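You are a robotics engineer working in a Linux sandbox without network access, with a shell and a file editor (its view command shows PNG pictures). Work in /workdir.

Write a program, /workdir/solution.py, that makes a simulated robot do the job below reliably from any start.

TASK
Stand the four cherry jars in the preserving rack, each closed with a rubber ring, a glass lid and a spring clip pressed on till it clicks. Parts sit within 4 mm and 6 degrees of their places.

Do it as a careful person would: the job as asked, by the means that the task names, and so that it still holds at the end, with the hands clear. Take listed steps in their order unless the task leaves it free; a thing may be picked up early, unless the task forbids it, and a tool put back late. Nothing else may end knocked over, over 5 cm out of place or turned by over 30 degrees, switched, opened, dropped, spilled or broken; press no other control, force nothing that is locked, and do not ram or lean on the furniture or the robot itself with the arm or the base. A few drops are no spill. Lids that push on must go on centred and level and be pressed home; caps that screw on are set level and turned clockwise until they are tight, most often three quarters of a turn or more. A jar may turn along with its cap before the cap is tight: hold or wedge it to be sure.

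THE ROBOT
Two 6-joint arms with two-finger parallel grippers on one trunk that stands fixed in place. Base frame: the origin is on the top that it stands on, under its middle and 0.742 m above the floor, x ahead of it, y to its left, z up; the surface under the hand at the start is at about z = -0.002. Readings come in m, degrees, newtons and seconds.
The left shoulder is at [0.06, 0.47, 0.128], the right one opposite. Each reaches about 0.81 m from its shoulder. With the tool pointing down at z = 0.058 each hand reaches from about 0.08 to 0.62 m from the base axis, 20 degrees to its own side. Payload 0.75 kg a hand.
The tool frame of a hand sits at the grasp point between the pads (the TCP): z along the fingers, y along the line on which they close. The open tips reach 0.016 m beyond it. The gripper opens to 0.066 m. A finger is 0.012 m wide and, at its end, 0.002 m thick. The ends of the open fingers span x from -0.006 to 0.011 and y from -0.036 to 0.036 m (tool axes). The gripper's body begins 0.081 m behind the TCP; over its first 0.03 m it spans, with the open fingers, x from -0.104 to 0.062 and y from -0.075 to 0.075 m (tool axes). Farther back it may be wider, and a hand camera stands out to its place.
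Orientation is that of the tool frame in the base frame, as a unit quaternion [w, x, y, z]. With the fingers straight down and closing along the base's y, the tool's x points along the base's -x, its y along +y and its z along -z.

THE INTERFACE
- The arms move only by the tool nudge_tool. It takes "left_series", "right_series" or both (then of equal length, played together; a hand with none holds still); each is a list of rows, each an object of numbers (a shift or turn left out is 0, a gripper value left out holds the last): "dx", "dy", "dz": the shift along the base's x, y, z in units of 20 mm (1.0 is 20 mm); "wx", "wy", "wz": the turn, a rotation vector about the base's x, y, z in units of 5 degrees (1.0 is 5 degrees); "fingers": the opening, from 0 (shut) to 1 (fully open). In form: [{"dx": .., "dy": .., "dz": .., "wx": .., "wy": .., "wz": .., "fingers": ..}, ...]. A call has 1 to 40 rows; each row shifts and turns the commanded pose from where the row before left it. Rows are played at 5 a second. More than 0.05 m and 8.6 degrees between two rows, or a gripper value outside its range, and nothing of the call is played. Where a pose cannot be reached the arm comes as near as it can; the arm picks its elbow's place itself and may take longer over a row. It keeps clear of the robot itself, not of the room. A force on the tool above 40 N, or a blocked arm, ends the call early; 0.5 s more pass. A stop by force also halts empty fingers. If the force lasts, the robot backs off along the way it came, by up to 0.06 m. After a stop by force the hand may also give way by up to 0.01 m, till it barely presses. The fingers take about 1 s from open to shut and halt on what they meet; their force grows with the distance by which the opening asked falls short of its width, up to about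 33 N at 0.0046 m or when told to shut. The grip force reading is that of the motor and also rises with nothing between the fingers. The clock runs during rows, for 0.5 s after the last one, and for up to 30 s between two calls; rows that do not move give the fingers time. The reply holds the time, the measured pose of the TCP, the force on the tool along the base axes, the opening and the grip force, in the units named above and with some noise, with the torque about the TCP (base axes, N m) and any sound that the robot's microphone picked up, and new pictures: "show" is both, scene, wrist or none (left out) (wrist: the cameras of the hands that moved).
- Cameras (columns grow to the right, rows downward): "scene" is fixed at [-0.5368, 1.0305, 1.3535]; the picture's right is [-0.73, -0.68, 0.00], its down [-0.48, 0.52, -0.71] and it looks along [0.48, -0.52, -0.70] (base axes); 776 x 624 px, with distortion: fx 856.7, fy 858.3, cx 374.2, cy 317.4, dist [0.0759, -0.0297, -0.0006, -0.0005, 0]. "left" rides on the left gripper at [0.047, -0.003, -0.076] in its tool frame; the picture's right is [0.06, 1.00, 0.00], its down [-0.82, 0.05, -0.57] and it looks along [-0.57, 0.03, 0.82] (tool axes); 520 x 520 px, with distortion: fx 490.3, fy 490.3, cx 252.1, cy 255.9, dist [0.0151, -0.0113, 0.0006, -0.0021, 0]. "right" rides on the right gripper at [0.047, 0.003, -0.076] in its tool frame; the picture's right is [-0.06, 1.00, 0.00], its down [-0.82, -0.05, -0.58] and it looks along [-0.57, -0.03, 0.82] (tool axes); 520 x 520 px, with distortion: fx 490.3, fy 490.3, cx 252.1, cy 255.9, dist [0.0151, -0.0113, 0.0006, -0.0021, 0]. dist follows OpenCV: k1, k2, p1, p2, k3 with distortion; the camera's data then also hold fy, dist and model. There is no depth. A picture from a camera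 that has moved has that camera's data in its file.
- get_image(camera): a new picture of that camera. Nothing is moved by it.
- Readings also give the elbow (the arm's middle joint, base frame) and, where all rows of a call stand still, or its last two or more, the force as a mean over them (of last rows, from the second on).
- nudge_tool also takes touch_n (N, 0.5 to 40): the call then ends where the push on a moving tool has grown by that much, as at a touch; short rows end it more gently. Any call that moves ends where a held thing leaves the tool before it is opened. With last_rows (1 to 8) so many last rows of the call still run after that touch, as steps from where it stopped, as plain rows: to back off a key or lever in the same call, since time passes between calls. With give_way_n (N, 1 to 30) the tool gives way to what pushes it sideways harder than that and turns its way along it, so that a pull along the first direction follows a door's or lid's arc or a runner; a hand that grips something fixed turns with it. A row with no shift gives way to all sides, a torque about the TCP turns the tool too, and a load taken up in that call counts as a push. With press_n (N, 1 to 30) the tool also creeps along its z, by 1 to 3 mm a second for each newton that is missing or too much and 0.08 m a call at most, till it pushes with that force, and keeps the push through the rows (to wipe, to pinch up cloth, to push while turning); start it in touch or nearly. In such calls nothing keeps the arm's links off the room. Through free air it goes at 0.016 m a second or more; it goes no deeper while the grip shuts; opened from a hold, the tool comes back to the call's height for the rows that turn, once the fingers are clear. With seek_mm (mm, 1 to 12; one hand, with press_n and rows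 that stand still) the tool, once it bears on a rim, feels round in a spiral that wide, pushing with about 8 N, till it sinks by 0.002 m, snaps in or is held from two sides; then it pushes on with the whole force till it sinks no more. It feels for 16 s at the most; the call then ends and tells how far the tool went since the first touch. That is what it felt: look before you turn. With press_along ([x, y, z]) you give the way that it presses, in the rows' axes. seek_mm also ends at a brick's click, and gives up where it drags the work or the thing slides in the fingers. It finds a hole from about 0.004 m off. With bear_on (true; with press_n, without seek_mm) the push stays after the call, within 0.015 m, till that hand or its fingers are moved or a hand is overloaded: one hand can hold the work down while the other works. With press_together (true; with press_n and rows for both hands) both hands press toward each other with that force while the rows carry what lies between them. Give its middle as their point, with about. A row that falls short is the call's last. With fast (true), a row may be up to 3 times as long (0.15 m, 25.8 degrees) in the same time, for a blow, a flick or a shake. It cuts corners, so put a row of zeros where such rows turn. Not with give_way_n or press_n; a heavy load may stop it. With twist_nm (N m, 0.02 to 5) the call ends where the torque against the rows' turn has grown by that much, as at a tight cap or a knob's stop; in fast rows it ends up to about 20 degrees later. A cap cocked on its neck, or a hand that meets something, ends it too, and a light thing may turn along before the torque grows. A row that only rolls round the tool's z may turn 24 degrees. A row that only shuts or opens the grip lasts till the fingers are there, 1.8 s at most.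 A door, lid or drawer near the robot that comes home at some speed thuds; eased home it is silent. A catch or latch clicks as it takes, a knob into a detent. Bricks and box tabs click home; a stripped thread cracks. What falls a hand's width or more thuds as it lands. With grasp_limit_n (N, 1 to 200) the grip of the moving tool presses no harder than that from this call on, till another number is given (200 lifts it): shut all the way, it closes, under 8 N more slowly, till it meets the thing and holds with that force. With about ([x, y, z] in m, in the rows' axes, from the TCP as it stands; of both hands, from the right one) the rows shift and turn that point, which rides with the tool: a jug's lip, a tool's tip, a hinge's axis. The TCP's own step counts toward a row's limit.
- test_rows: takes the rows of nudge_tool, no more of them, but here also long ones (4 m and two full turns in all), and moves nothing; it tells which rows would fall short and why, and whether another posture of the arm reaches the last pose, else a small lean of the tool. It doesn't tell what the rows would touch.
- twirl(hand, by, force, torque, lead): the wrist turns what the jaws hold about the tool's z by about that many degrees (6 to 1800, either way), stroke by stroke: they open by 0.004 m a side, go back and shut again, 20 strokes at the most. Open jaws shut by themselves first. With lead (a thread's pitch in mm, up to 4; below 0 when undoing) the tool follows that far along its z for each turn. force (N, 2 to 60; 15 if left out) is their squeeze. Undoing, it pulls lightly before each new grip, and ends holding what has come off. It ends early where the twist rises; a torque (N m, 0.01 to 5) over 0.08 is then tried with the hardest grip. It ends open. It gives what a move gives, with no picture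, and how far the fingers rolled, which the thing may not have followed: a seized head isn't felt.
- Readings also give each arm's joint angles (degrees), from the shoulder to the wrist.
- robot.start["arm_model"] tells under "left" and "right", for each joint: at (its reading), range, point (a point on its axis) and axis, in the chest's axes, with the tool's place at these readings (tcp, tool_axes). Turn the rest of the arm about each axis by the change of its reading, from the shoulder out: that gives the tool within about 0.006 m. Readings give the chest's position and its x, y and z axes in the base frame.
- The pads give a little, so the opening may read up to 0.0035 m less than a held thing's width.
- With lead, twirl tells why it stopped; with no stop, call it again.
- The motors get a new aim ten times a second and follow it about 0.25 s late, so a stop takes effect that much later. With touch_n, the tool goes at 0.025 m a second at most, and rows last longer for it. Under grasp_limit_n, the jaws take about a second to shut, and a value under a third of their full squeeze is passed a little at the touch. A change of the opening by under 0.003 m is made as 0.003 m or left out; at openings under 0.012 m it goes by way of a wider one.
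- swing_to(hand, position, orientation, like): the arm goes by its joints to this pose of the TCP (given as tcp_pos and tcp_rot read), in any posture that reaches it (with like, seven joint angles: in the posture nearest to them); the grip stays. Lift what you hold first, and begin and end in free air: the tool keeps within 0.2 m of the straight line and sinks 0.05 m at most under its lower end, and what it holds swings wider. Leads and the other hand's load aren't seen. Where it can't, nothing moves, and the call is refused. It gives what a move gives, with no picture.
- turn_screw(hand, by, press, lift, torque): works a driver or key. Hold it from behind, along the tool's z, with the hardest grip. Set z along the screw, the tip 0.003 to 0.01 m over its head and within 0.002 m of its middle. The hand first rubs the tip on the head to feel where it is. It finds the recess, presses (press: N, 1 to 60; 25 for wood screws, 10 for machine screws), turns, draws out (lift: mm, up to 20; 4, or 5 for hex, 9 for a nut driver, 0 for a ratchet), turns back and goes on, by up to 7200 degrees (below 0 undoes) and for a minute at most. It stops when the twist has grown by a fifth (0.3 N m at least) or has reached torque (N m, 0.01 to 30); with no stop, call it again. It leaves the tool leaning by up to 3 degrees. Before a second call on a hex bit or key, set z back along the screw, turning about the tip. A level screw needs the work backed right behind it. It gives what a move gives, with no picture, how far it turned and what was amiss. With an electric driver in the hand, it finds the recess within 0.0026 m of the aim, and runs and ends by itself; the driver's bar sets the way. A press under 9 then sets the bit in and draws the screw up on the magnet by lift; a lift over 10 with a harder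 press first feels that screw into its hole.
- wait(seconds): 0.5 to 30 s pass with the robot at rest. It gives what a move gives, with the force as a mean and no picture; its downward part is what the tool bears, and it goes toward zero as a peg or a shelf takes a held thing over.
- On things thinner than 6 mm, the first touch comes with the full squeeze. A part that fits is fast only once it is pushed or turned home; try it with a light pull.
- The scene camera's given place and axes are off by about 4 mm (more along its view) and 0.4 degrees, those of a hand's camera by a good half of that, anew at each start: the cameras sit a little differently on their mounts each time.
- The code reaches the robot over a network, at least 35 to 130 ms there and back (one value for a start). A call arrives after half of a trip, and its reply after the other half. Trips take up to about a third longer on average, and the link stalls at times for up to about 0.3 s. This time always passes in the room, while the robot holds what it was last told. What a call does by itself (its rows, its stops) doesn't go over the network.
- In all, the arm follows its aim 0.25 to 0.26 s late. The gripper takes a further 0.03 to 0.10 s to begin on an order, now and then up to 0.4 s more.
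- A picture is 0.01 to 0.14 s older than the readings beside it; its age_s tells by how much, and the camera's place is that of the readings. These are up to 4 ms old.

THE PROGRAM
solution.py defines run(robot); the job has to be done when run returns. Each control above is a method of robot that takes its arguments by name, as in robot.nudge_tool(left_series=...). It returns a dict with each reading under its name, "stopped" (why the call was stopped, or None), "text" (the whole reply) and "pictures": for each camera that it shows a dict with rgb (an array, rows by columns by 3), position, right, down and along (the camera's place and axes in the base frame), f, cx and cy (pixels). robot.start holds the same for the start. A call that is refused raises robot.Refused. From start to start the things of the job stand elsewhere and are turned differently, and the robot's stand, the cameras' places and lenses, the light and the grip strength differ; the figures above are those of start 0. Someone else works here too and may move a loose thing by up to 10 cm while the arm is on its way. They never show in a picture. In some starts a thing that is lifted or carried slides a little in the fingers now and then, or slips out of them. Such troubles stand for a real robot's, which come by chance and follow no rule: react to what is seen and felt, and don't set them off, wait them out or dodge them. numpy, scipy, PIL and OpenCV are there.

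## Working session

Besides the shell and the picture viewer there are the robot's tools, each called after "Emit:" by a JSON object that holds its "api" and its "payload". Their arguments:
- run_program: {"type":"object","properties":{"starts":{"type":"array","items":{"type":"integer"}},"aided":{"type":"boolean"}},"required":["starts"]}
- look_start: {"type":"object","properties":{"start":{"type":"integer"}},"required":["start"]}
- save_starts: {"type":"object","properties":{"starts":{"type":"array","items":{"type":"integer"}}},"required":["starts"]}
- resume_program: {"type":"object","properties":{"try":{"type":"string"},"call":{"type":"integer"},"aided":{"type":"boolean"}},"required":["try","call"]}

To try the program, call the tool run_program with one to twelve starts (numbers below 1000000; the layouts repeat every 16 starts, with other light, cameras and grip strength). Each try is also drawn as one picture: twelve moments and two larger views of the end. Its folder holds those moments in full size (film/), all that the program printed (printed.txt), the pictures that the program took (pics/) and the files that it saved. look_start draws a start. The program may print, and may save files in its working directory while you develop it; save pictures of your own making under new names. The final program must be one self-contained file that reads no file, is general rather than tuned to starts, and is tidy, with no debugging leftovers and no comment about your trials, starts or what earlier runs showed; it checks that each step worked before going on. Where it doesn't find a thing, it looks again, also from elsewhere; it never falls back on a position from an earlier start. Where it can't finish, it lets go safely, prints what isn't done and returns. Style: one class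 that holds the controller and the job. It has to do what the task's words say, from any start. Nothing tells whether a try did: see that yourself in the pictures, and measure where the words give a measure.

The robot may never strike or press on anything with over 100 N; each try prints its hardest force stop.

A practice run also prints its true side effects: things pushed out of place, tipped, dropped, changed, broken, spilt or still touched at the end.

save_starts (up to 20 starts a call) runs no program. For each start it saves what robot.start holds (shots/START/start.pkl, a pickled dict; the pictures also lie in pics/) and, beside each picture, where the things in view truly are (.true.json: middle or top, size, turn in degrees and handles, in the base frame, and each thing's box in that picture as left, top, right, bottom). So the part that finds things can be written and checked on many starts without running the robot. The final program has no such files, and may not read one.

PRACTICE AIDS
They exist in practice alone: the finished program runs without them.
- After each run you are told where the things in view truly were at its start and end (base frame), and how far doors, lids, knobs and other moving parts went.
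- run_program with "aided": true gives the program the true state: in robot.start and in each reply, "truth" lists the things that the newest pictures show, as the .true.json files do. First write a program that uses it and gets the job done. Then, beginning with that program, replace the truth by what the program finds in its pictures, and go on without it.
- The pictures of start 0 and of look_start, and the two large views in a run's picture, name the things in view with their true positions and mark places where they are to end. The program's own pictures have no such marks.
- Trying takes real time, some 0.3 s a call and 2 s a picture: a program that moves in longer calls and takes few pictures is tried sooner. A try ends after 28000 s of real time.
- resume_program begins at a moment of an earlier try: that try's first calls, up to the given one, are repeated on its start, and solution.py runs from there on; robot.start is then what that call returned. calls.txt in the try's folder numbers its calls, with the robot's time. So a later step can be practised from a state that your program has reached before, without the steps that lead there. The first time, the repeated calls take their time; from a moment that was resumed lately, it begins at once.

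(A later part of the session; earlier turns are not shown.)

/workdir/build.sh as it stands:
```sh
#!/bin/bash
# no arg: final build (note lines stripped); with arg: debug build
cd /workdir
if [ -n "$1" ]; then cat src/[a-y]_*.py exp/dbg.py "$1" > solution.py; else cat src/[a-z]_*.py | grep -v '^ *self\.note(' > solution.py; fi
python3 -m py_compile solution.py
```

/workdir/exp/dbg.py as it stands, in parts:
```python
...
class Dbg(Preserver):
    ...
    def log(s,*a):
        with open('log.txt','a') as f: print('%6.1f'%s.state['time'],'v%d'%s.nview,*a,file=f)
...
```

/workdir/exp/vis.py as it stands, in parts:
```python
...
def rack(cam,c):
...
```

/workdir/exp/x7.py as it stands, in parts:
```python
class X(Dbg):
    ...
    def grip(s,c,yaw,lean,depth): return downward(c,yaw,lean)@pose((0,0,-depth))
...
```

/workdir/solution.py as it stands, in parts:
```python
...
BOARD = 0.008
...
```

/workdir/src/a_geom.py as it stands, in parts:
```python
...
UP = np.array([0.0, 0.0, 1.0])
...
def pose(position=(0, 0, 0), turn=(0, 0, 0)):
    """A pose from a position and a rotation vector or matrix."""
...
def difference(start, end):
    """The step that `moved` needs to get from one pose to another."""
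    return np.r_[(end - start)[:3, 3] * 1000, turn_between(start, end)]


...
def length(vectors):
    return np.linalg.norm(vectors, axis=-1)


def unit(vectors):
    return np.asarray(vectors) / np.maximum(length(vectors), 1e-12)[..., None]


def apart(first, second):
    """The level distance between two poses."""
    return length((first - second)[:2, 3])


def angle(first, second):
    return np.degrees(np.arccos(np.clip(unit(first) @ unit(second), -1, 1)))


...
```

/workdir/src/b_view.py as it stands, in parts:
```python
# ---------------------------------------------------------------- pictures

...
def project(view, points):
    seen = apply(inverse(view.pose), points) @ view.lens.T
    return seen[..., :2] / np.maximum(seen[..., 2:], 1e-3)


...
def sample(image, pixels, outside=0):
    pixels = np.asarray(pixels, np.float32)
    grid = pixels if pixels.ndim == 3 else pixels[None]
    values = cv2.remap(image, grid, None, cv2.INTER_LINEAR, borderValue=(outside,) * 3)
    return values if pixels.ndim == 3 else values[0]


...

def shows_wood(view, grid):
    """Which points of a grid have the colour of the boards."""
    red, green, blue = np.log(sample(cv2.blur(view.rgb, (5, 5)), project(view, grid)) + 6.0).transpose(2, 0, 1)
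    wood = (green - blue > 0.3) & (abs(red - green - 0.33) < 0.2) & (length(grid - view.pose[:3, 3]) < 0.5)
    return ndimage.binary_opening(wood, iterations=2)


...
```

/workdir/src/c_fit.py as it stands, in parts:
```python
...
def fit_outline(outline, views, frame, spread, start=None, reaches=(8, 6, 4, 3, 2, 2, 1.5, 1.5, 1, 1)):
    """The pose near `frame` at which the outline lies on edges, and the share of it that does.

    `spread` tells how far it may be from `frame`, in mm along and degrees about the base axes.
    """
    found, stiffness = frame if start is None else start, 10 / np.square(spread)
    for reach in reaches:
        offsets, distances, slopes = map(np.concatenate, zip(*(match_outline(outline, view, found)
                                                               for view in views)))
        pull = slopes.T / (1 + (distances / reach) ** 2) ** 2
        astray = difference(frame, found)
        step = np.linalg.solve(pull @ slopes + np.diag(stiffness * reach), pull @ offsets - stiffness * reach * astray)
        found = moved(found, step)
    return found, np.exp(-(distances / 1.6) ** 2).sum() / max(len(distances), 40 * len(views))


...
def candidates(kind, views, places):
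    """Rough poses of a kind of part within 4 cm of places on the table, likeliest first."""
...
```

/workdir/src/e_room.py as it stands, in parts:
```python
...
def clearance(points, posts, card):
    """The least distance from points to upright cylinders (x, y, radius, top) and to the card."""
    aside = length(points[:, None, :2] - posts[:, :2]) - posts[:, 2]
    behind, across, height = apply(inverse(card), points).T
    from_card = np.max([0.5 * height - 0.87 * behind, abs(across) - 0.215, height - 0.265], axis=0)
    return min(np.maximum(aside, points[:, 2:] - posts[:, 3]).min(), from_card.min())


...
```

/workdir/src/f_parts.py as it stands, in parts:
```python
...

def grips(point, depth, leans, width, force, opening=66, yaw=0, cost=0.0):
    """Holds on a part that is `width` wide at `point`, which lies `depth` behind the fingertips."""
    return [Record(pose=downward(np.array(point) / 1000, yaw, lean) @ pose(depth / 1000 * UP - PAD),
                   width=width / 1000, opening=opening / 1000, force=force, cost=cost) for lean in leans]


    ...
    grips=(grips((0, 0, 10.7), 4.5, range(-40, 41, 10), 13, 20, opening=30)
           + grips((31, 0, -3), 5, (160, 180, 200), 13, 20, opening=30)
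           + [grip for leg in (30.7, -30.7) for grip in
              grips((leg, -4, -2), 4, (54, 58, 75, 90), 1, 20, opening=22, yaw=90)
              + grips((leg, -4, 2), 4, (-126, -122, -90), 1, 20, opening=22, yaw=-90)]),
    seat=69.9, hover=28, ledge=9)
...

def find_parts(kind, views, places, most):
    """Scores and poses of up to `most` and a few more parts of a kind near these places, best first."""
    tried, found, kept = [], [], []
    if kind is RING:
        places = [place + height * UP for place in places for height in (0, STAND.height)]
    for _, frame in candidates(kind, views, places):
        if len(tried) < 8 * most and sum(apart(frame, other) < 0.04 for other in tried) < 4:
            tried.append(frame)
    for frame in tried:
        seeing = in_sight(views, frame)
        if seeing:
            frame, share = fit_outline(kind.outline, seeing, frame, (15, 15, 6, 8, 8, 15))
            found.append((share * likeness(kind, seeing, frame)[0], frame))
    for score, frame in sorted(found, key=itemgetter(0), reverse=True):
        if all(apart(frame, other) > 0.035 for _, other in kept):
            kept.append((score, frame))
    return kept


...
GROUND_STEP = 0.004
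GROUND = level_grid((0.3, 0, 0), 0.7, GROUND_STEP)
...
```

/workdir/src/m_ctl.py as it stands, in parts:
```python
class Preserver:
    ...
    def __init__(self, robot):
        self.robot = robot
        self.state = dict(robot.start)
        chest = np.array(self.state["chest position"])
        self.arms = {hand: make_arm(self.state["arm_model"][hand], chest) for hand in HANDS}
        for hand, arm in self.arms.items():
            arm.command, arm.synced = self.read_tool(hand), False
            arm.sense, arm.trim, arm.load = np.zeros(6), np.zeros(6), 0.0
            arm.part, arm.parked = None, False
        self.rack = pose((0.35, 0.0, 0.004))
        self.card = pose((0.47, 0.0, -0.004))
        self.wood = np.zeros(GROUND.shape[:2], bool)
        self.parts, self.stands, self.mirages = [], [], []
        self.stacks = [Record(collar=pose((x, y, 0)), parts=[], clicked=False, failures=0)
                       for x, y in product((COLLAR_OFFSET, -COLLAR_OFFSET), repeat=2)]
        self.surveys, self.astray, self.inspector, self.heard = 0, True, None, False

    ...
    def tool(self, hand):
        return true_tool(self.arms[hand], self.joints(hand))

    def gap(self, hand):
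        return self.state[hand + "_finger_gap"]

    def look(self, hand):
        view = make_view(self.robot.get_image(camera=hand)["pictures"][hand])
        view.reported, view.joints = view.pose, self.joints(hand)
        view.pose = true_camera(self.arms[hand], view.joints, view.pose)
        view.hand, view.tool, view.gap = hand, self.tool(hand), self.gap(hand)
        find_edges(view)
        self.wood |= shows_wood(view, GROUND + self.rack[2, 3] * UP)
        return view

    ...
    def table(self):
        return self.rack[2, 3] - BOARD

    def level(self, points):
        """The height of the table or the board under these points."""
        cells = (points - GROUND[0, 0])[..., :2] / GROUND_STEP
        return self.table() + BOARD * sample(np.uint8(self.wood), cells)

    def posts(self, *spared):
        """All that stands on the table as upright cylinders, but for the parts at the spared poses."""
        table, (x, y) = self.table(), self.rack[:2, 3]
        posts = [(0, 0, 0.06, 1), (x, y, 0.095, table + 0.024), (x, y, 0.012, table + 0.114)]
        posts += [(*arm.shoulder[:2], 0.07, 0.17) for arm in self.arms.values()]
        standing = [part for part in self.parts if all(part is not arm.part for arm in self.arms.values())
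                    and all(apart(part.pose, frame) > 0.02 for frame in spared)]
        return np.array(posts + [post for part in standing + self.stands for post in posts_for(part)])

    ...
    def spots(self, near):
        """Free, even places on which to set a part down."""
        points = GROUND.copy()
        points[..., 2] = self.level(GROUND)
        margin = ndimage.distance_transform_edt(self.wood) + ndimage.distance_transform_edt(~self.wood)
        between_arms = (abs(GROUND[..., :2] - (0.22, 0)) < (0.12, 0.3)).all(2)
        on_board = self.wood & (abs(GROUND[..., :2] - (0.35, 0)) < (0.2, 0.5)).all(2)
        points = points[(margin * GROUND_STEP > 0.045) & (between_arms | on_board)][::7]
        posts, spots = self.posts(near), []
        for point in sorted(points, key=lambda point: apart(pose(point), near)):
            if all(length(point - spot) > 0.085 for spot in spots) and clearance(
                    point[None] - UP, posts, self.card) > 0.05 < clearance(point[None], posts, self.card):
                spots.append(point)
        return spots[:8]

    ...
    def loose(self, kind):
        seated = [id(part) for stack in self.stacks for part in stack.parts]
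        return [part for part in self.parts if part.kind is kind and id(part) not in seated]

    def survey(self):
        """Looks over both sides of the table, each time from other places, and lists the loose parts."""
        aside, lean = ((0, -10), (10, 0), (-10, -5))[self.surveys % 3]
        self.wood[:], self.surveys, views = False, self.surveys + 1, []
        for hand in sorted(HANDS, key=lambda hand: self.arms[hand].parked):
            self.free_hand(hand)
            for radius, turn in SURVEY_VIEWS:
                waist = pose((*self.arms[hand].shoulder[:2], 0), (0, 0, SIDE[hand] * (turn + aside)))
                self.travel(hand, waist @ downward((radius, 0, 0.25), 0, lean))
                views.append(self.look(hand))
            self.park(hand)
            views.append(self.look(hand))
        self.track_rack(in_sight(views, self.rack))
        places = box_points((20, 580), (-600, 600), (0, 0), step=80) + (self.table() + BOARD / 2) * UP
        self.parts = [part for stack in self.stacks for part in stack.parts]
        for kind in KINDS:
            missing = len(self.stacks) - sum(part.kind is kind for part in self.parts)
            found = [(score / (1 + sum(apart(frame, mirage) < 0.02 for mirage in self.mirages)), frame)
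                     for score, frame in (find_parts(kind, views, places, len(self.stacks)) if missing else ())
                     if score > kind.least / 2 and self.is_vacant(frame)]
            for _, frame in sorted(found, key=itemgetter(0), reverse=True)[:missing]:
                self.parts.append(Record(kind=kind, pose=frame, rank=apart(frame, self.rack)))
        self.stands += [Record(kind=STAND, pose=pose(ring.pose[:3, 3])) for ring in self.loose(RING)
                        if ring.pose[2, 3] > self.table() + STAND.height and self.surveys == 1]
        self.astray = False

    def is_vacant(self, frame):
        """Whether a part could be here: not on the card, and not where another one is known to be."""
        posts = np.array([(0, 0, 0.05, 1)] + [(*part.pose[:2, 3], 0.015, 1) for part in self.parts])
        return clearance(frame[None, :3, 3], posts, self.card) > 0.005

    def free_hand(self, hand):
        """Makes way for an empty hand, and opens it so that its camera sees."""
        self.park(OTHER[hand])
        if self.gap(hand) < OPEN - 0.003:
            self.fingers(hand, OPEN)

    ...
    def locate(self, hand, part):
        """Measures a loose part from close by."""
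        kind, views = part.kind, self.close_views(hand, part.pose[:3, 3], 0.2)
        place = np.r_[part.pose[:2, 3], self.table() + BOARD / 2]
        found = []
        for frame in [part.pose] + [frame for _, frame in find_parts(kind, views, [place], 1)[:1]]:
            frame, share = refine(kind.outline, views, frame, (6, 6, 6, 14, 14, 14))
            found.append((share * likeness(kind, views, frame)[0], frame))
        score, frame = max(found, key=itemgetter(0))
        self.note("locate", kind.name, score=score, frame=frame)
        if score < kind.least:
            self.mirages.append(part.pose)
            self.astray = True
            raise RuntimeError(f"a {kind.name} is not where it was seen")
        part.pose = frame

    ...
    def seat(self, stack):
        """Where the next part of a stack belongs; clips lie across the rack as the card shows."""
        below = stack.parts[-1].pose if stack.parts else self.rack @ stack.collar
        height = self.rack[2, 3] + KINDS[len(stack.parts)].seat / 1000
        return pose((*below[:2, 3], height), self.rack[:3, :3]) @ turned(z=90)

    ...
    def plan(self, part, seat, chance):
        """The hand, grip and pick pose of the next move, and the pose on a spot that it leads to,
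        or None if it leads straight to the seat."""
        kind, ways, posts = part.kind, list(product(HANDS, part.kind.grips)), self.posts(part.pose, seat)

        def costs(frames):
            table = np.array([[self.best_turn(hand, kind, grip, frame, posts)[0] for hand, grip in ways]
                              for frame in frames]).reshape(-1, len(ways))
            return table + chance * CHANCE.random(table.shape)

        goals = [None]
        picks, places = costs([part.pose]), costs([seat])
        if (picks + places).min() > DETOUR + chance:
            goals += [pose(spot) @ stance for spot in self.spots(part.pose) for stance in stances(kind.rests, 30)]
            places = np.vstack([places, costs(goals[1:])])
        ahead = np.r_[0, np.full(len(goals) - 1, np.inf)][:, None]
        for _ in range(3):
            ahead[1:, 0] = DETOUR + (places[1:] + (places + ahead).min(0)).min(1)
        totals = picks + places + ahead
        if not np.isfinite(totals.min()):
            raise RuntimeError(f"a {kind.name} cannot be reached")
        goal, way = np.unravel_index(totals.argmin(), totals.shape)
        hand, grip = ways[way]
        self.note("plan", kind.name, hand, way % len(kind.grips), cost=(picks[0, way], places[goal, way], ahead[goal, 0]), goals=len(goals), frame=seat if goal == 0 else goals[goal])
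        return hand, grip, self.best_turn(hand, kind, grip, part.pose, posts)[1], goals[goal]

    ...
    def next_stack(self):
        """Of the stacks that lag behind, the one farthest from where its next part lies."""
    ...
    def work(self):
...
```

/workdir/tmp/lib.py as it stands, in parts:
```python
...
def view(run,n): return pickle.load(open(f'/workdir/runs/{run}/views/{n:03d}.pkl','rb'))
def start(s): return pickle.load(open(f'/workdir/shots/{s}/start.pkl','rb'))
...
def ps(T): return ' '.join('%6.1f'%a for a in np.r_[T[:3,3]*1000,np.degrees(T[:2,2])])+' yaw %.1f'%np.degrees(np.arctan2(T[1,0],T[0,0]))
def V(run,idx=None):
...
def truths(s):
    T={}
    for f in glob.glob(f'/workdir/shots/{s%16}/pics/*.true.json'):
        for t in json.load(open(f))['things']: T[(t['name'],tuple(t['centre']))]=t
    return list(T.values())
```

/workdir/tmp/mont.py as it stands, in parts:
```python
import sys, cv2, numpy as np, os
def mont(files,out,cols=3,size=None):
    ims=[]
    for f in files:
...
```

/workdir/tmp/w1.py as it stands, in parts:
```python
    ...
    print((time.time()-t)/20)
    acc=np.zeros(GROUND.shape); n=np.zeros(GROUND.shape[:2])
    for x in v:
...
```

View /workdir/tmp/m.png

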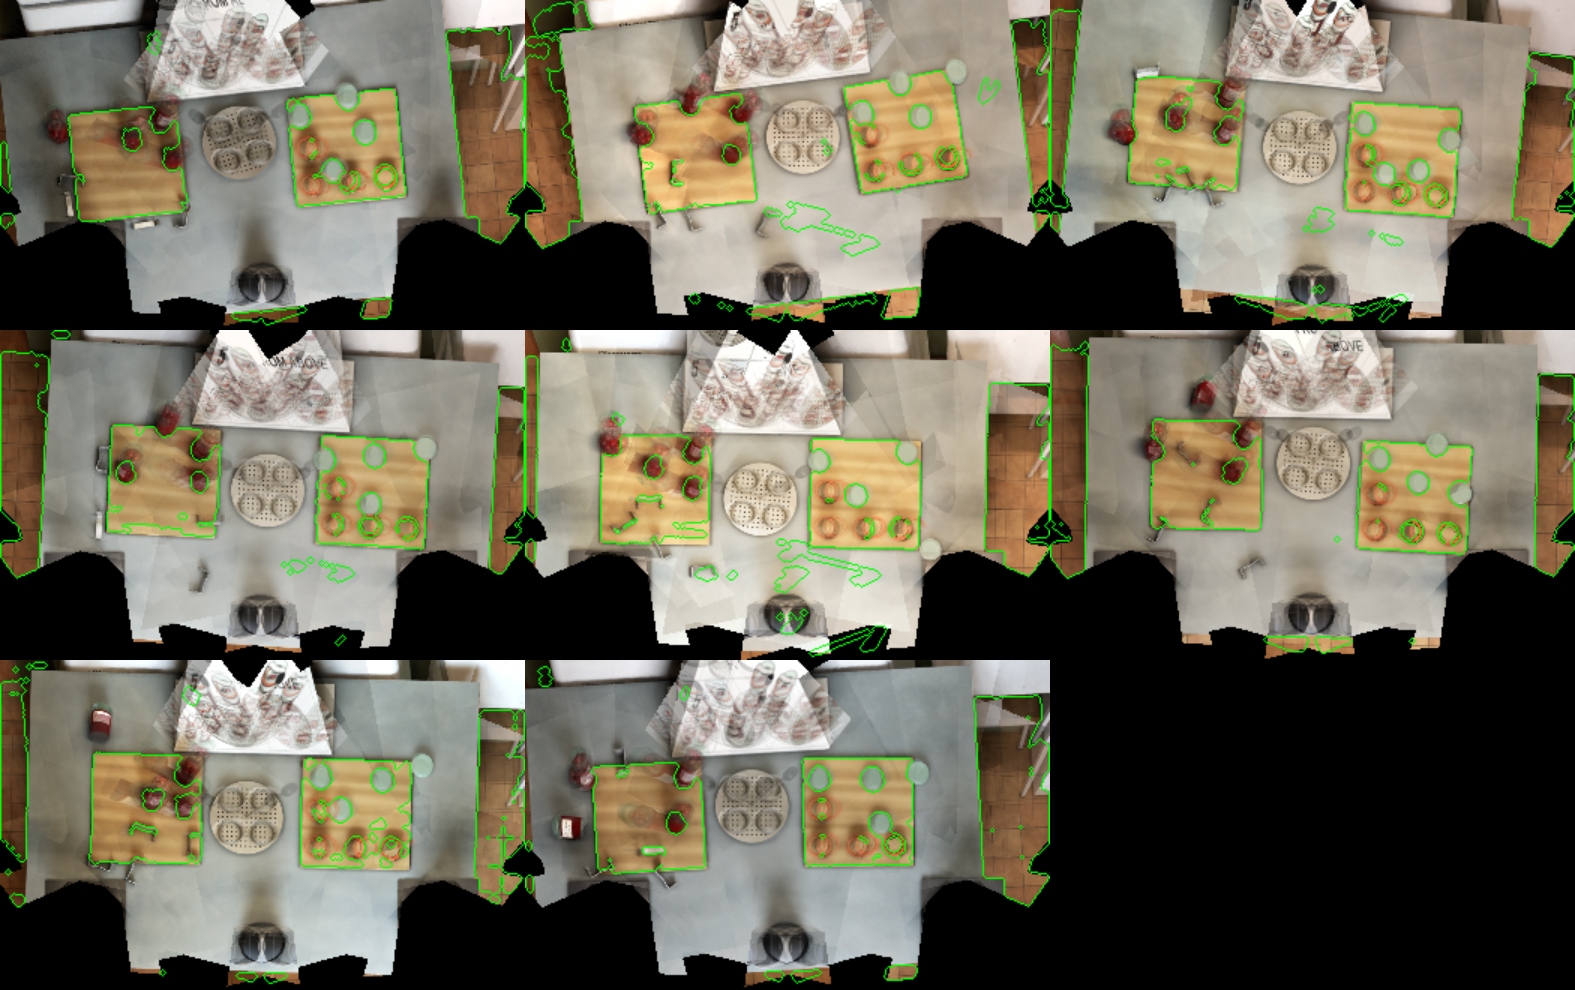

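```bash
cd /workdir && cat > tmp/sub.py <<'E'
class F:
    def __init__(s,f): s.f='/workdir/src/'+f; s.s=open(s.f).read()
    def __enter__(s): return s
    def __exit__(s,e,*a):
        if e is None: open(s.f,'w').write(s.s)
    def sub(s,a,b):
        assert s.s.count(a)==1,(s.s.count(a),a); s.s=s.s.replace(a,b)
    def all(s,a,b):
        assert a in s.s,a; s.s=s.s.replace(a,b)
    def cut(s,a,b,new):
        i=s.s.index(a); j=s.s.index(b,i+1) if b else len(s.s); s.s=s.s[:i]+new+s.s[j:]
E
cd tmp && python3 - <<'E'
from sub import F
with F('b_view.py') as f:
    f.cut('def shows_wood','# -----------','''def wood_votes(view, grid):
    """For a grid of points: 1 where the colour of the boards shows, -1 where another does, else 0."""
    pixels = project(view, grid)
    red, green, blue = np.log(sample(cv2.blur(view.rgb, (5, 5)), pixels) + 6.0).transpose(2, 0, 1)
    seen = sample(view.free, pixels) * (length(grid - view.pose[:3, 3]) < 0.5)
    return seen * np.where((green - blue > 0.28) & (abs(red - green - 0.28) < 0.28), 1, -1)


''')
with F('m_ctl.py') as f:
    f.sub('''        self.wood |= shows_wood(view, GROUND + self.rack[2, 3] * UP)
''','''        if not self.arms[hand].part:
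            votes = wood_votes(view, GROUND + self.rack[2, 3] * UP)
            self.wood += 0.4 * (votes - abs(votes) * self.wood)
''')
    f.sub('np.zeros(GROUND.shape[:2], bool)','np.zeros(GROUND.shape[:2])')
    f.sub('np.uint8(self.wood)','np.uint8(self.wood > 0)')
    f.sub('self.wood[:], self.surveys, views = False, self.surveys + 1, []','self.surveys, views = self.surveys + 1, []')
    f.sub('''ndimage.distance_transform_edt(self.wood) + ndimage.distance_transform_edt(~self.wood)''','''ndimage.distance_transform_edt(self.wood > 0) + ndimage.distance_transform_edt(self.wood < 0)''')
    f.sub('on_board = self.wood &','on_board = (self.wood > 0) &')
E
cat > p1.py <<'E'
from lib import *
class P(Preserver):
    def note(s,*a,**k): s.last=(a,k)
for st in map(int,sys.argv[1:]):
    s=P(Record(start=start(st))); tr=truths(st); r=[t for t in tr if 'rack' in t['name']][0]
    s.rack=pose((*r['centre'][:2],r['foot_top_z'][0]+0.008),(0,0,(r['yaw']+45)%90-45))
    if os.path.exists(f'../runs/010_start{st}'):
        v=V(f'010_start{st}'); s.rack=v[0].rack0
        s.card=candidates(CARD,v[:20],[s.rack[:3,3]+(x,y,-0.008) for x in (0.14,0.22) for y in (-0.08,0,0.08)])[0][1]
        it=iter(v[20:]); s.travel=s.park=s.free_hand=lambda *a:None
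        def look(h):
            x=next(it); votes=wood_votes(x,GROUND+s.rack[2,3]*UP); s.wood+=0.4*(votes-abs(votes)*s.wood); return x
        s.look=look; t=time.time(); s.survey(); print(st,'survey',round(time.time()-t),s.last)
    else: continue
    for _ in range(40):
        k=s.next_stack()
        if k is None: break
        if len(k.parts)==4: k.clicked=True; continue
        kind=KINDS[len(k.parts)]; part=min(s.loose(kind),key=lambda p:p.rank); t=time.time()
        s.wood[length(GROUND[...,:2]-part.pose[:2,3])<0.04]=ndimage.grey_closing(s.wood,25)[length(GROUND[...,:2]-part.pose[:2,3])<0.04]
        try: h,g,T,spot=s.plan(part,s.seat(k),0)
        except RuntimeError as e: print('   FAIL',e,ps(part.pose),k.collar[:2,3]); spot=None
        else: print('  ',*s.last[0][1:],np.round(s.last[1]['cost'],1),s.last[1]['goals'],ps(part.pose),'->',k.collar[:2,3]*1000 if spot is None else ps(spot),'%.1fs'%(time.time()-t)) if spot is not None or sum(s.last[1]['cost'])>3 else 0
        if spot is None: part.pose=s.seat(k); k.parts.append(part)
        else: part.pose=spot; part.rank=-1
E
export OMP_NUM_THREADS=1; (timeout 550 python3 p1.py 0 3 > o1 2>&1 & timeout 550 python3 p1.py 10 14 > o2 2>&1; wait); cat o1 o2
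```

```text
0 survey 21 (('rack',), {'share': np.float64(0.33971326421464837), 'step': array([ 0.1783,  0.3724, -0.0004, -0.0001, -0.0001, -0.08  ])})
   ring right 5 [2.1 2.3 0. ] 1  355.0 -129.3   23.7   -1.5   -0.1 yaw 0.0 -> [43. 43.] 0.4s
   ring right 3 [2.6 1.  0. ] 1  269.8 -236.4   24.0   -0.9   -0.4 yaw -0.0 -> [-43.  43.] 0.4s
   clip left 19 [ 2.5  2.6 12.2] 193  183.3  213.9   11.8  -12.5  -55.9 yaw -12.5 ->  228.0  340.0   21.0    0.0    0.0 yaw -60.0 3.9s
   clip left 23 [ 7.5  1.  15. ] 193  159.1  312.1   11.7   -0.3    0.8 yaw -80.1 ->  228.0  340.0   14.0  -49.6  -28.6 yaw -60.0 3.7s
   clip left 12 [1.  2.1 0. ] 1  228.0  340.0   14.0  -49.6  -28.6 yaw -60.0 -> [-43. -43.] 0.1s
   clip left 12 [ 1.1  2.6 12. ] 193  275.4  506.9   10.9   57.1   -4.3 yaw 85.5 ->  272.0  452.0   21.0    0.0    0.0 yaw -30.0 3.7s
   clip left 16 [ 5.5  1.  15. ] 193  208.7  512.8   14.6   -0.4    0.0 yaw 7.9 ->  216.0  448.0   14.0  -28.6  -49.6 yaw -30.0 3.7s
   clip left 19 [1.  2.1 0. ] 1  216.0  448.0   14.0  -28.6  -49.6 yaw -30.0 -> [-43.  43.] 0.1s
3 survey 21 (('rack',), {'share': np.float64(0.3600525894303993), 'step': array([-0.0628,  0.3842, -0.0002, -0.    , -0.0001,  0.0773])})
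   clip left 12 [ 1.3  2.6 17.9] 169  295.8  293.1   11.5    0.6   57.2 yaw 179.4 ->  296.0  292.0   20.9    0.0    0.0 yaw -90.0 3.2s
   clip left 8 [1.2 4.7 0. ] 1  296.0  292.0   20.9    0.0    0.0 yaw -90.0 -> [ 43. -43.] 0.1s
   clip left 12 [ 1.5  2.6 12.6] 193  183.0  345.9   10.7   25.9  -50.4 yaw 28.2 ->  236.0  328.0   20.9    0.0    0.0 yaw -90.0 3.6s
   FAIL a clip cannot be reached  176.9 -461.6   16.9    0.1    0.0 yaw -89.3 [-0.043 -0.043]
   clip left 23 [ 9.4  1.  15. ] 193  106.0  369.9   16.9   -0.1    1.5 yaw 0.6 ->  236.0  328.0   13.9  -57.3   -0.0 yaw -90.0 3.7s
   clip left 19 [1.  2.1 0. ] 1  236.0  328.0   13.9  -57.3   -0.0 yaw -90.0 -> [-43.  43.] 0.1s
10 survey 22 (('rack',), {'share': np.float64(0.3527000613201381), 'step': array([-0.0203,  0.7486, -0.0003,  0.    , -0.0001,  0.0848])})
   jar left 4 [0.3 3.  0. ] 1  466.2  180.9   37.7    0.3    0.4 yaw -0.0 -> [ 43. -43.] 0.4s
   jar left 15 [ 5.   0.  14.7] 53  572.0  292.1   21.7   55.4  -13.8 yaw 76.1 ->  472.0  268.0   29.1  -28.6  -49.5 yaw -30.0 2.6s
   clip left 12 [ 0.9  2.6 17.1] 193  272.5  268.4    7.5   24.0   52.0 yaw 155.2 ->  272.0  272.0   16.1    0.0    0.0 yaw -90.0 3.8s
   clip left 7 [0.7 4.5 0. ] 1  272.0  272.0   16.1    0.0    0.0 yaw -90.0 -> [ 43. -43.] 0.1s
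   clip left 12 [1.  2.1 0. ] 1  425.9  327.0    6.5  -37.1   43.7 yaw -139.7 -> [-43. -43.] 0.1s
   clip left 19 [ 1.8  2.6 12.6] 193  224.8  413.4    6.9  -31.9  -47.6 yaw -34.0 ->  272.0  372.0   16.1    0.0    0.0 yaw -60.0 3.6s
   clip left 16 [ 9.  1. 15.] 193  174.6  424.3   11.9   -0.9   -0.3 yaw -89.6 ->  272.0  372.0    9.1   -0.0   57.3 yaw -180.0 3.8s
   clip left 19 [1.  2.1 0. ] 1  272.0  372.0    9.1   -0.0   57.3 yaw -180.0 -> [-43.  43.] 0.1s
14 survey 22 (('rack',), {'share': np.float64(0.3467092563304221), 'step': array([ 0.0353,  0.5964, -0.0002, -0.0001, -0.0001, -0.0157])})
   ring right 5 [2.1 2.7 0. ] 1  353.3  -94.0   17.8   -2.2    0.1 yaw -0.0 -> [43. 43.] 0.4s
   ring right 5 [2.1 2.3 0. ] 1  258.0  -94.8   18.7   -2.0   -0.2 yaw -0.0 -> [-43.  43.] 0.4s
   lid right 7 [2. 3. 0.] 1  439.2  -86.5    6.5    0.6    0.8 yaw -0.0 -> [43. 43.] 0.3s
   clip left 18 [ 0.1  0.  15. ] 193  179.2  322.6    6.2  -36.1   44.2 yaw -140.5 ->  244.0  348.0    8.3   -0.0   57.3 yaw -180.0 3.7s
   clip left 12 [1.  2.1 0. ] 1  244.0  348.0    8.3   -0.0   57.3 yaw -180.0 -> [-43. -43.] 0.1s
   clip left 12 [ 1.7  2.6 12. ] 193  483.5  442.7    5.1    8.8  -56.5 yaw 8.4 ->  432.0  448.0   15.3    0.0    0.0 yaw -60.0 3.7s
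   clip left 25 [ 0.2  0.  15. ] 193  203.4  497.4    4.7  -52.8  -22.1 yaw -67.1 ->  232.0  456.0    8.3  -28.6  -49.6 yaw -30.0 3.8s
   clip left 19 [1.  2.1 0. ] 1  232.0  456.0    8.3  -28.6  -49.6 yaw -30.0 -> [-43.  43.] 0.1s
```

```bash
cd /workdir/tmp && python3 - <<'E'
from sub import F
with F('f_parts.py') as f:
    f.sub('opening=66, yaw=0, cost=0.0):','opening=66, yaw=0, cost=0.0, seats=True):')
    f.sub('force=force, cost=cost) for lean in leans]','force=force, cost=cost, seats=seats)\n            for lean in leans]')
    f.sub('(160, 180, 200), 13, 20, opening=30)','(160, 180, 200), 13, 20, opening=30, seats=False)')
    f.sub('opening=22, yaw=90)','opening=22, yaw=90, seats=False)')
    f.sub('opening=22, yaw=-90)','opening=22, yaw=-90, seats=False)')
    f.sub('def find_parts(kind, views, places, most):','def find_parts(kind, views, places, most, is_vacant):')
    f.sub('''        if len(tried) < 8 * most and sum(apart(frame, other) < 0.04 for other in tried) < 4:''','''        if len(tried) < 12 * most and sum(apart(frame, other) < 0.04 for other in tried) < 4 and is_vacant(frame):''')
with F('m_ctl.py') as f:
    f.sub('''            found = [(score / (1 + sum(apart(frame, mirage) < 0.02 for mirage in self.mirages)), frame)
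                     for score, frame in (find_parts(kind, views, places, len(self.stacks)) if missing else ())
                     if score > kind.least / 2 and self.is_vacant(frame)]
''','''            found = find_parts(kind, views, places, len(self.stacks), self.is_vacant) if missing else []
            found = [(score / (1 + sum(apart(frame, mirage) < 0.02 for mirage in self.mirages)), frame)
                     for score, frame in found if score > kind.least / 2]
            self.note("survey", kind.name, *["%.2f@%.0f,%.0f/%.0f" % (score, *frame[:2, 3] * 1000, angle(frame[:3, 2], UP)) for score, frame in found[:missing + 2]])
''')
    f.cut('    def is_vacant','    def free_hand','''    def is_vacant(self, frame):
        """Whether a part could be here: not on the card, the robot or another part."""
        posts = np.array([(0, 0, 0.05, 1)] + [(*part.pose[:2, 3], 0.015, 1) for part in self.parts])
        return clearance(frame[None, :3, 3], posts, self.card) > 0.005 and not self.on_plate(frame[:3, 3])

''')
    f.cut('    def level','    def posts','''    def on_plate(self, points):
        """Whether points lie over one of the plates on which the arms stand."""
        return np.any([abs(points - arm.shoulder)[..., :2].max(-1) < 0.12 for arm in self.arms.values()], axis=0)

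    def level(self, points):
        """The height of the table, board or plate under these points."""
        cells = (points - GROUND[0, 0])[..., :2] / GROUND_STEP
        return self.table() + BOARD * ((sample(self.wood, cells) > 0) | self.on_plate(points))

''')
    f.sub('find_parts(kind, views, [place], 1)[:1]','find_parts(kind, views, [place], 1, np.any)[:1]')
    f.sub('''        picks, places = costs([part.pose]), costs([seat])
''','''        picks, places = costs([part.pose]), costs([seat]) + [0 if grip.seats else np.inf for _, grip in ways]
''')
E
sed -i 's/def note(s,\*a,\*\*k): s.last=(a,k)/def note(s,*a,**k): s.last=(a,k); a[0]=="survey" and print(*a)/; s/sum(s.last\[1\]\[.cost.\])>3/sum(s.last[1]["cost"])>5.5/; s/if spot is not None or sum/if spot is not None and sum(s.last[1]["cost"])>19 or spot is None and sum/; s/,round(time.time()-t),s.last)/,round(time.time()-t))/' p1.py
export OMP_NUM_THREADS=1; (timeout 550 python3 p1.py 0 3 4 5 > o1 2>&1 & timeout 550 python3 p1.py 6 10 12 14 > o2 2>&1; wait); cat o1 o2 | grep -v "survey ring\|survey lid"
```

```text
survey jar 0.34@329,239/0 0.34@381,346/0 0.17@400,539/1 0.15@428,270/0
survey clip 0.38@209,513/180 0.37@159,312/179 0.31@183,214/89 0.24@275,507/87 0.20@362,-370/174 0.15@166,-637/178
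0 survey 22
   clip left 23 [ 7.7  1.  27.6] 193  159.1  312.1   11.7   -0.3    0.8 yaw -80.1 ->  228.0  340.0   14.0  -57.3   -0.0 yaw -90.0 3.6s
   clip left 16 [ 5.5  1.  27.6] 193  208.7  512.8   14.6   -0.4    0.0 yaw 7.9 ->  216.0  448.0   14.0   -0.0   57.3 yaw -180.0 3.6s
survey jar 0.36@393,383/0 0.25@343,146/1 0.21@474,258/0 0.17@452,122/1 0.03@541,216/79
survey clip 0.35@183,346/82 0.31@296,293/93 0.23@160,54/95 0.23@174,250/91 0.15@209,554/174 0.09@512,165/178
3 survey 21
   clip left 13 [ 1.   6.1 17.9] 193  160.4   53.7    9.8   23.0   52.2 yaw 156.2 ->  256.0  220.0   20.9    0.0    0.0 yaw -90.0 3.6s
   clip left 8 [1.2 4.7 0. ] 1  256.0  220.0   20.9    0.0    0.0 yaw -90.0 -> [ 43. -43.] 0.1s
   clip left 18 [ 0.6  0.  28.2] 193  174.3  250.4    9.8  -22.9   52.5 yaw -156.4 ->  248.0  256.0   13.9   -0.0   57.3 yaw -180.0 3.5s
survey jar 0.24@432,365/1 0.22@396,236/0 0.14@399,506/3 0.09@493,227/1 0.03@525,209/88
survey clip 0.32@568,439/77 0.31@274,334/95 0.28@240,263/91 0.27@252,393/91 0.19@611,-585/179 0.13@302,495/179
4 survey 22
   clip left 12 [ 4.6  2.6 12.7] 193  239.9  262.8    8.3  -20.3   53.6 yaw -159.2 ->  364.0  316.0   19.0    0.0    0.0 yaw -60.0 3.8s
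survey jar 0.32@497,257/0 0.22@350,165/0 0.19@377,361/1 0.13@432,164/0
survey clip 0.42@232,434/179 0.30@252,139/88 0.23@414,424/90 0.18@89,163/85 0.13@234,626/179 0.12@463,411/179
5 survey 23
   clip left 18 [ 0.1  0.  27.7] 193   88.8  162.9    6.5  -22.4  -52.5 yaw -23.0 ->  272.0  252.0   13.5   -0.0   57.3 yaw -180.0 3.7s
   clip left 16 [ 5.2  1.  27.6] 193  231.6  433.7   14.3   -0.6    0.0 yaw -2.0 ->  276.0  364.0   13.5   -0.0   57.3 yaw -180.0 3.5s
survey jar 0.39@386,355/0 0.29@444,467/0 0.21@332,251/1 0.14@425,250/1 0.03@460,231/85
survey clip 0.34@294,366/88 0.28@181,332/96 0.27@210,-588/174 0.25@244,434/92 0.22@115,222/89 0.20@210,-624/176
6 survey 22
Traceback (most recent call last):
  File "/workdir/tmp/p1.py", line 19, in <module>
    kind=KINDS[len(k.parts)]; part=min(s.loose(kind),key=lambda p:p.rank); t=time.time()
                                   ~~~^^^^^^^^^^^^^^^^^^^^^^^^^^^^^^^^^^^
ValueError: min() iterable argument is empty
```

```bash
cd /workdir/tmp && python3 - <<'E'
from sub import F
with F('c_fit.py') as f:
    f.sub('''    return found, np.exp(-(distances / 1.6) ** 2).sum() / max(len(distances), 40 * len(views))''','''    facing = unit(slopes[:, :2])
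    met, whole = (np.linalg.det(facing.T * weights @ facing) for weights in (np.exp(-(distances / 1.6) ** 2), 1))
    return found, np.sqrt(abs(met) / max(whole, (15 * len(views)) ** 2))''')
    f.sub('''    `spread` tells how far it may be from `frame`, in mm along and degrees about the base axes.
''','''    `spread` tells how far it may be from `frame`, in mm along and degrees about the base axes.
    The share is low where the edges met all run one way.
''')
with F('m_ctl.py') as f:
    f.sub(' and not self.on_plate(frame[:3, 3])','')
    f.cut('    def on_plate','    def posts','''    def level(self, points):
        """The height of the table or the board under these points."""
        return self.table() + BOARD * (sample(self.wood, (points - GROUND[0, 0])[..., :2] / GROUND_STEP) > 0)

''')
E
export OMP_NUM_THREADS=1; (timeout 550 python3 p1.py 0 3 4 5 > o1 2>&1 & timeout 550 python3 p1.py 6 10 12 14 > o2 2>&1; wait); grep "survey clip" o1; cat o2 | grep -v "survey ring\|survey lid"
```

```text
survey clip 0.31@183,214/89 0.30@159,312/179 0.29@209,513/180 0.24@275,507/87 0.11@362,-370/174 0.10@145,-565/89
survey clip 0.35@183,346/82 0.31@296,293/93 0.23@160,54/95 0.23@174,250/91 0.09@155,396/91 0.08@147,-562/89
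survey clip 0.31@568,439/77 0.31@274,334/95 0.27@240,263/91 0.27@252,393/91 0.10@152,393/88 0.09@612,-585/1
survey clip 0.37@232,434/179 0.30@252,139/88 0.24@414,424/90 0.18@89,163/85 0.10@137,379/89 0.09@152,547/91
survey jar 0.38@386,355/0 0.29@444,467/0 0.21@332,251/1 0.14@425,250/1 0.03@460,231/85
survey clip 0.34@294,366/88 0.30@210,-588/174 0.28@181,332/96 0.25@244,434/92 0.22@115,222/89 0.13@140,569/90
6 survey 22
   clip left 18 [ 0.4  0.  27.6] 169  181.4  331.9    3.6  -26.4   50.5 yaw -151.9 ->  364.0  336.0    7.9   -0.0   57.3 yaw -180.0 3.2s
   clip right 16 [ 2.5  1.  27.6] 193  209.7 -587.9   11.8    5.2   -2.4 yaw -91.2 ->  332.0 -312.0    7.9   -0.0   57.3 yaw -180.0 3.7s
survey jar 0.30@372,214/0 0.29@432,419/0 0.14@572,292/85 0.14@466,181/1
survey clip 0.26@225,413/91 0.23@426,327/91 0.21@272,268/90 0.19@123,160/89 0.11@139,-567/85 0.09@160,630/87
10 survey 24
   jar left 15 [ 5.   0.  14.7] 53  572.0  292.1   21.7   55.4  -13.8 yaw 76.1 ->  472.0  268.0   29.1  -28.6  -49.5 yaw -30.0 2.7s
   clip left 12 [ 0.9  2.6 17.1] 193  272.5  268.4    7.5   24.0   52.0 yaw 155.2 ->  272.0  272.0   16.1    0.0    0.0 yaw -90.0 4.2s
survey jar 0.27@380,294/0 0.17@360,208/1 0.15@445,206/0 0.12@578,429/85
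survey clip 0.37@296,316/93 0.30@215,430/95 0.25@195,338/89 0.24@262,183/89 0.11@141,564/89 0.09@162,-394/90
12 survey 25
   clip left 18 [ 0.   0.  27.6] 193  215.2  430.0   10.9  -54.9   15.6 yaw -105.9 ->  260.0  408.0   13.7   -0.0   57.3 yaw -180.0 4.0s
survey jar 0.19@320,295/1 0.12@438,543/6 0.11@439,274/1 0.10@302,579/82
survey clip 0.30@203,497/93 0.29@243,362/2 0.25@179,323/96 0.25@484,442/84 0.13@131,372/179 0.11@142,-565/88
14 survey 25
   clip left 18 [ 0.1  0.  27.6] 193  179.2  322.6    6.2  -36.1   44.2 yaw -140.5 ->  244.0  348.0    8.3   -0.0   57.3 yaw -180.0 4.1s
   clip left 25 [ 0.2  0.  27.6] 193  203.4  497.4    4.7  -52.8  -22.1 yaw -67.1 ->  232.0  456.0    8.3  -28.6  -49.6 yaw -30.0 3.9s
```

```bash
cd /workdir && cat > exp/dbg.py <<'E'
import os, sys, time, pickle, threading, traceback
np.set_printoptions(precision=4, suppress=True, linewidth=160)
def watchdog(sec):
    def die():
        print('WATCHDOG',flush=True); os._exit(1)
    t=threading.Timer(sec,die); t.daemon=True; t.start()
def ps(T): return '(%.1f %.1f %.1f'%tuple(T[:3,3]*1000)+' t%.1f'%angle(T[:3,2],UP)+' y%.0f)'%np.degrees(np.arctan2(T[1,0],T[0,0]))
def fmt(v):
    if isinstance(v,(int,bool,str)): return str(v)
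    v=np.asarray(v,float)
    return ps(v) if v.ndim==2 else '%.2f'%v if v.ndim==0 else '['+' '.join(('%.1f'%a).replace('-0.0','0').replace('0.0','0') if abs(a)<0.05 else '%.1f'%a for a in v)+']'
class Counted:
    def __init__(s,r): s.r=r; s.n=0; s.start=r.start; s.Refused=r.Refused; s.truth=[]
    def __getattr__(s,k):
        def f(**a):
            s.n+=1; o=getattr(s.r,k)(**a)
            if k=='get_image': s.truth=o.get('truth') or []
            return o
        return f
class Dbg(Preserver):
    def __init__(s,robot): s.metas=[]; super().__init__(Counted(robot))
    def log(s,*a):
        with open('log.txt','a') as f: print('%4.0f'%s.state['time'],'c%d v%d'%(s.robot.n,len(s.metas)),*a,file=f)
    def true(s,name,T):
        c=[t for t in s.robot.truth if t['name'].endswith(name)]
        if not c: return ''
        t=min(c,key=lambda t:length(T[:3,3]-t['centre']))
        return 'TRUE d%s t%d y%d'%(fmt((T[:3,3]-t['centre'])*1000),t['tilt'],t['yaw'])
    def note(s,*a,**k): s.log(*a,*['%s=%s'%(n,fmt(v)) for n,v in k.items()],s.true(a[1],k['frame']) if a[0] in('locate','sits') else '')
    def look(s,hand):
        v=super().look(hand); arm=s.arms[hand]
        d={k:getattr(v,k) for k in ('lens','pose','reported','joints','hand','tool','gap')}
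        s.metas.append(Record(tag=sys._getframe(1).f_code.co_name+'/'+sys._getframe(2).f_code.co_name,rack=s.rack,card=s.card,truth=s.robot.truth,call=s.robot.n,
            held=(arm.part.kind.name,arm.held) if arm.part else None,parts=[(p.kind.name,p.pose) for p in s.parts],stacks=[[p.pose for p in k.parts] for k in s.stacks],**d))
        if len(s.metas)%10==0: s.dump()
        return v
    def dump(s): pickle.dump(s.metas,open('views.pkl','wb'))
    def play(s,hand,rows,**o):
        try: super().play(hand,rows,**o)
        finally:
            extra=[l for l in s.state['text'].split('\n') if not l.startswith(('left_','right_','chest','time','left joints allow','right joints allow'))]
            if extra: s.log('  TEXT',hand,sys._getframe(3).f_code.co_name,sys._getframe(4).f_code.co_name,ps(s.tool(hand)),extra)
    def creep(s,hand,goal,*a):
        n=s.robot.n; r=super().creep(hand,goal,*a); s.log('  creep',sys._getframe(1).f_code.co_name,s.robot.n-n,fmt(difference(goal,s.tool(hand))[:3]),'F',fmt(s.state[hand+'_contact_force'])); return r
    def fingers(s,hand,gap,*a):
        T=s.tool(hand); super().fingers(hand,gap,*a); n=sys._getframe(1).f_code.co_name
        if n=='let_go' or gap==0: s.log('  fingers',n,'%.1f'%(s.gap(hand)*1000),s.state[hand+'_finger_force'],fmt(difference(T,s.tool(hand))[:3]))
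    def fit_errors(s,sightings):
        r=super().fit_errors(sightings); s.log('cal',len(sightings),fmt(r[34:].reshape(-1,6).std(0)),fmt(abs(r).max()),ps(s.rack))
        pickle.dump(({h:Record(**{k:getattr(a,k) for k in('shoulder','links','crank','limits','errors')}) for h,a in s.arms.items()},s.rack),open('cal.pkl','wb')); return r
    def attempt(s,step,*a):
        if s.state['time']>LIMIT and step.__name__!='park': return False
        return super().attempt(step,*a)
E
cat > exp/j1.py <<'E'
LIMIT=1500
def run(robot):
    watchdog(2400); s=Dbg(robot)
    try: s.work()
    except Exception: traceback.print_exc(file=sys.stdout)
    s.dump(); print('cpu',round(time.process_time()))
E
./build.sh exp/j1.py
```

```text
(no output)
```

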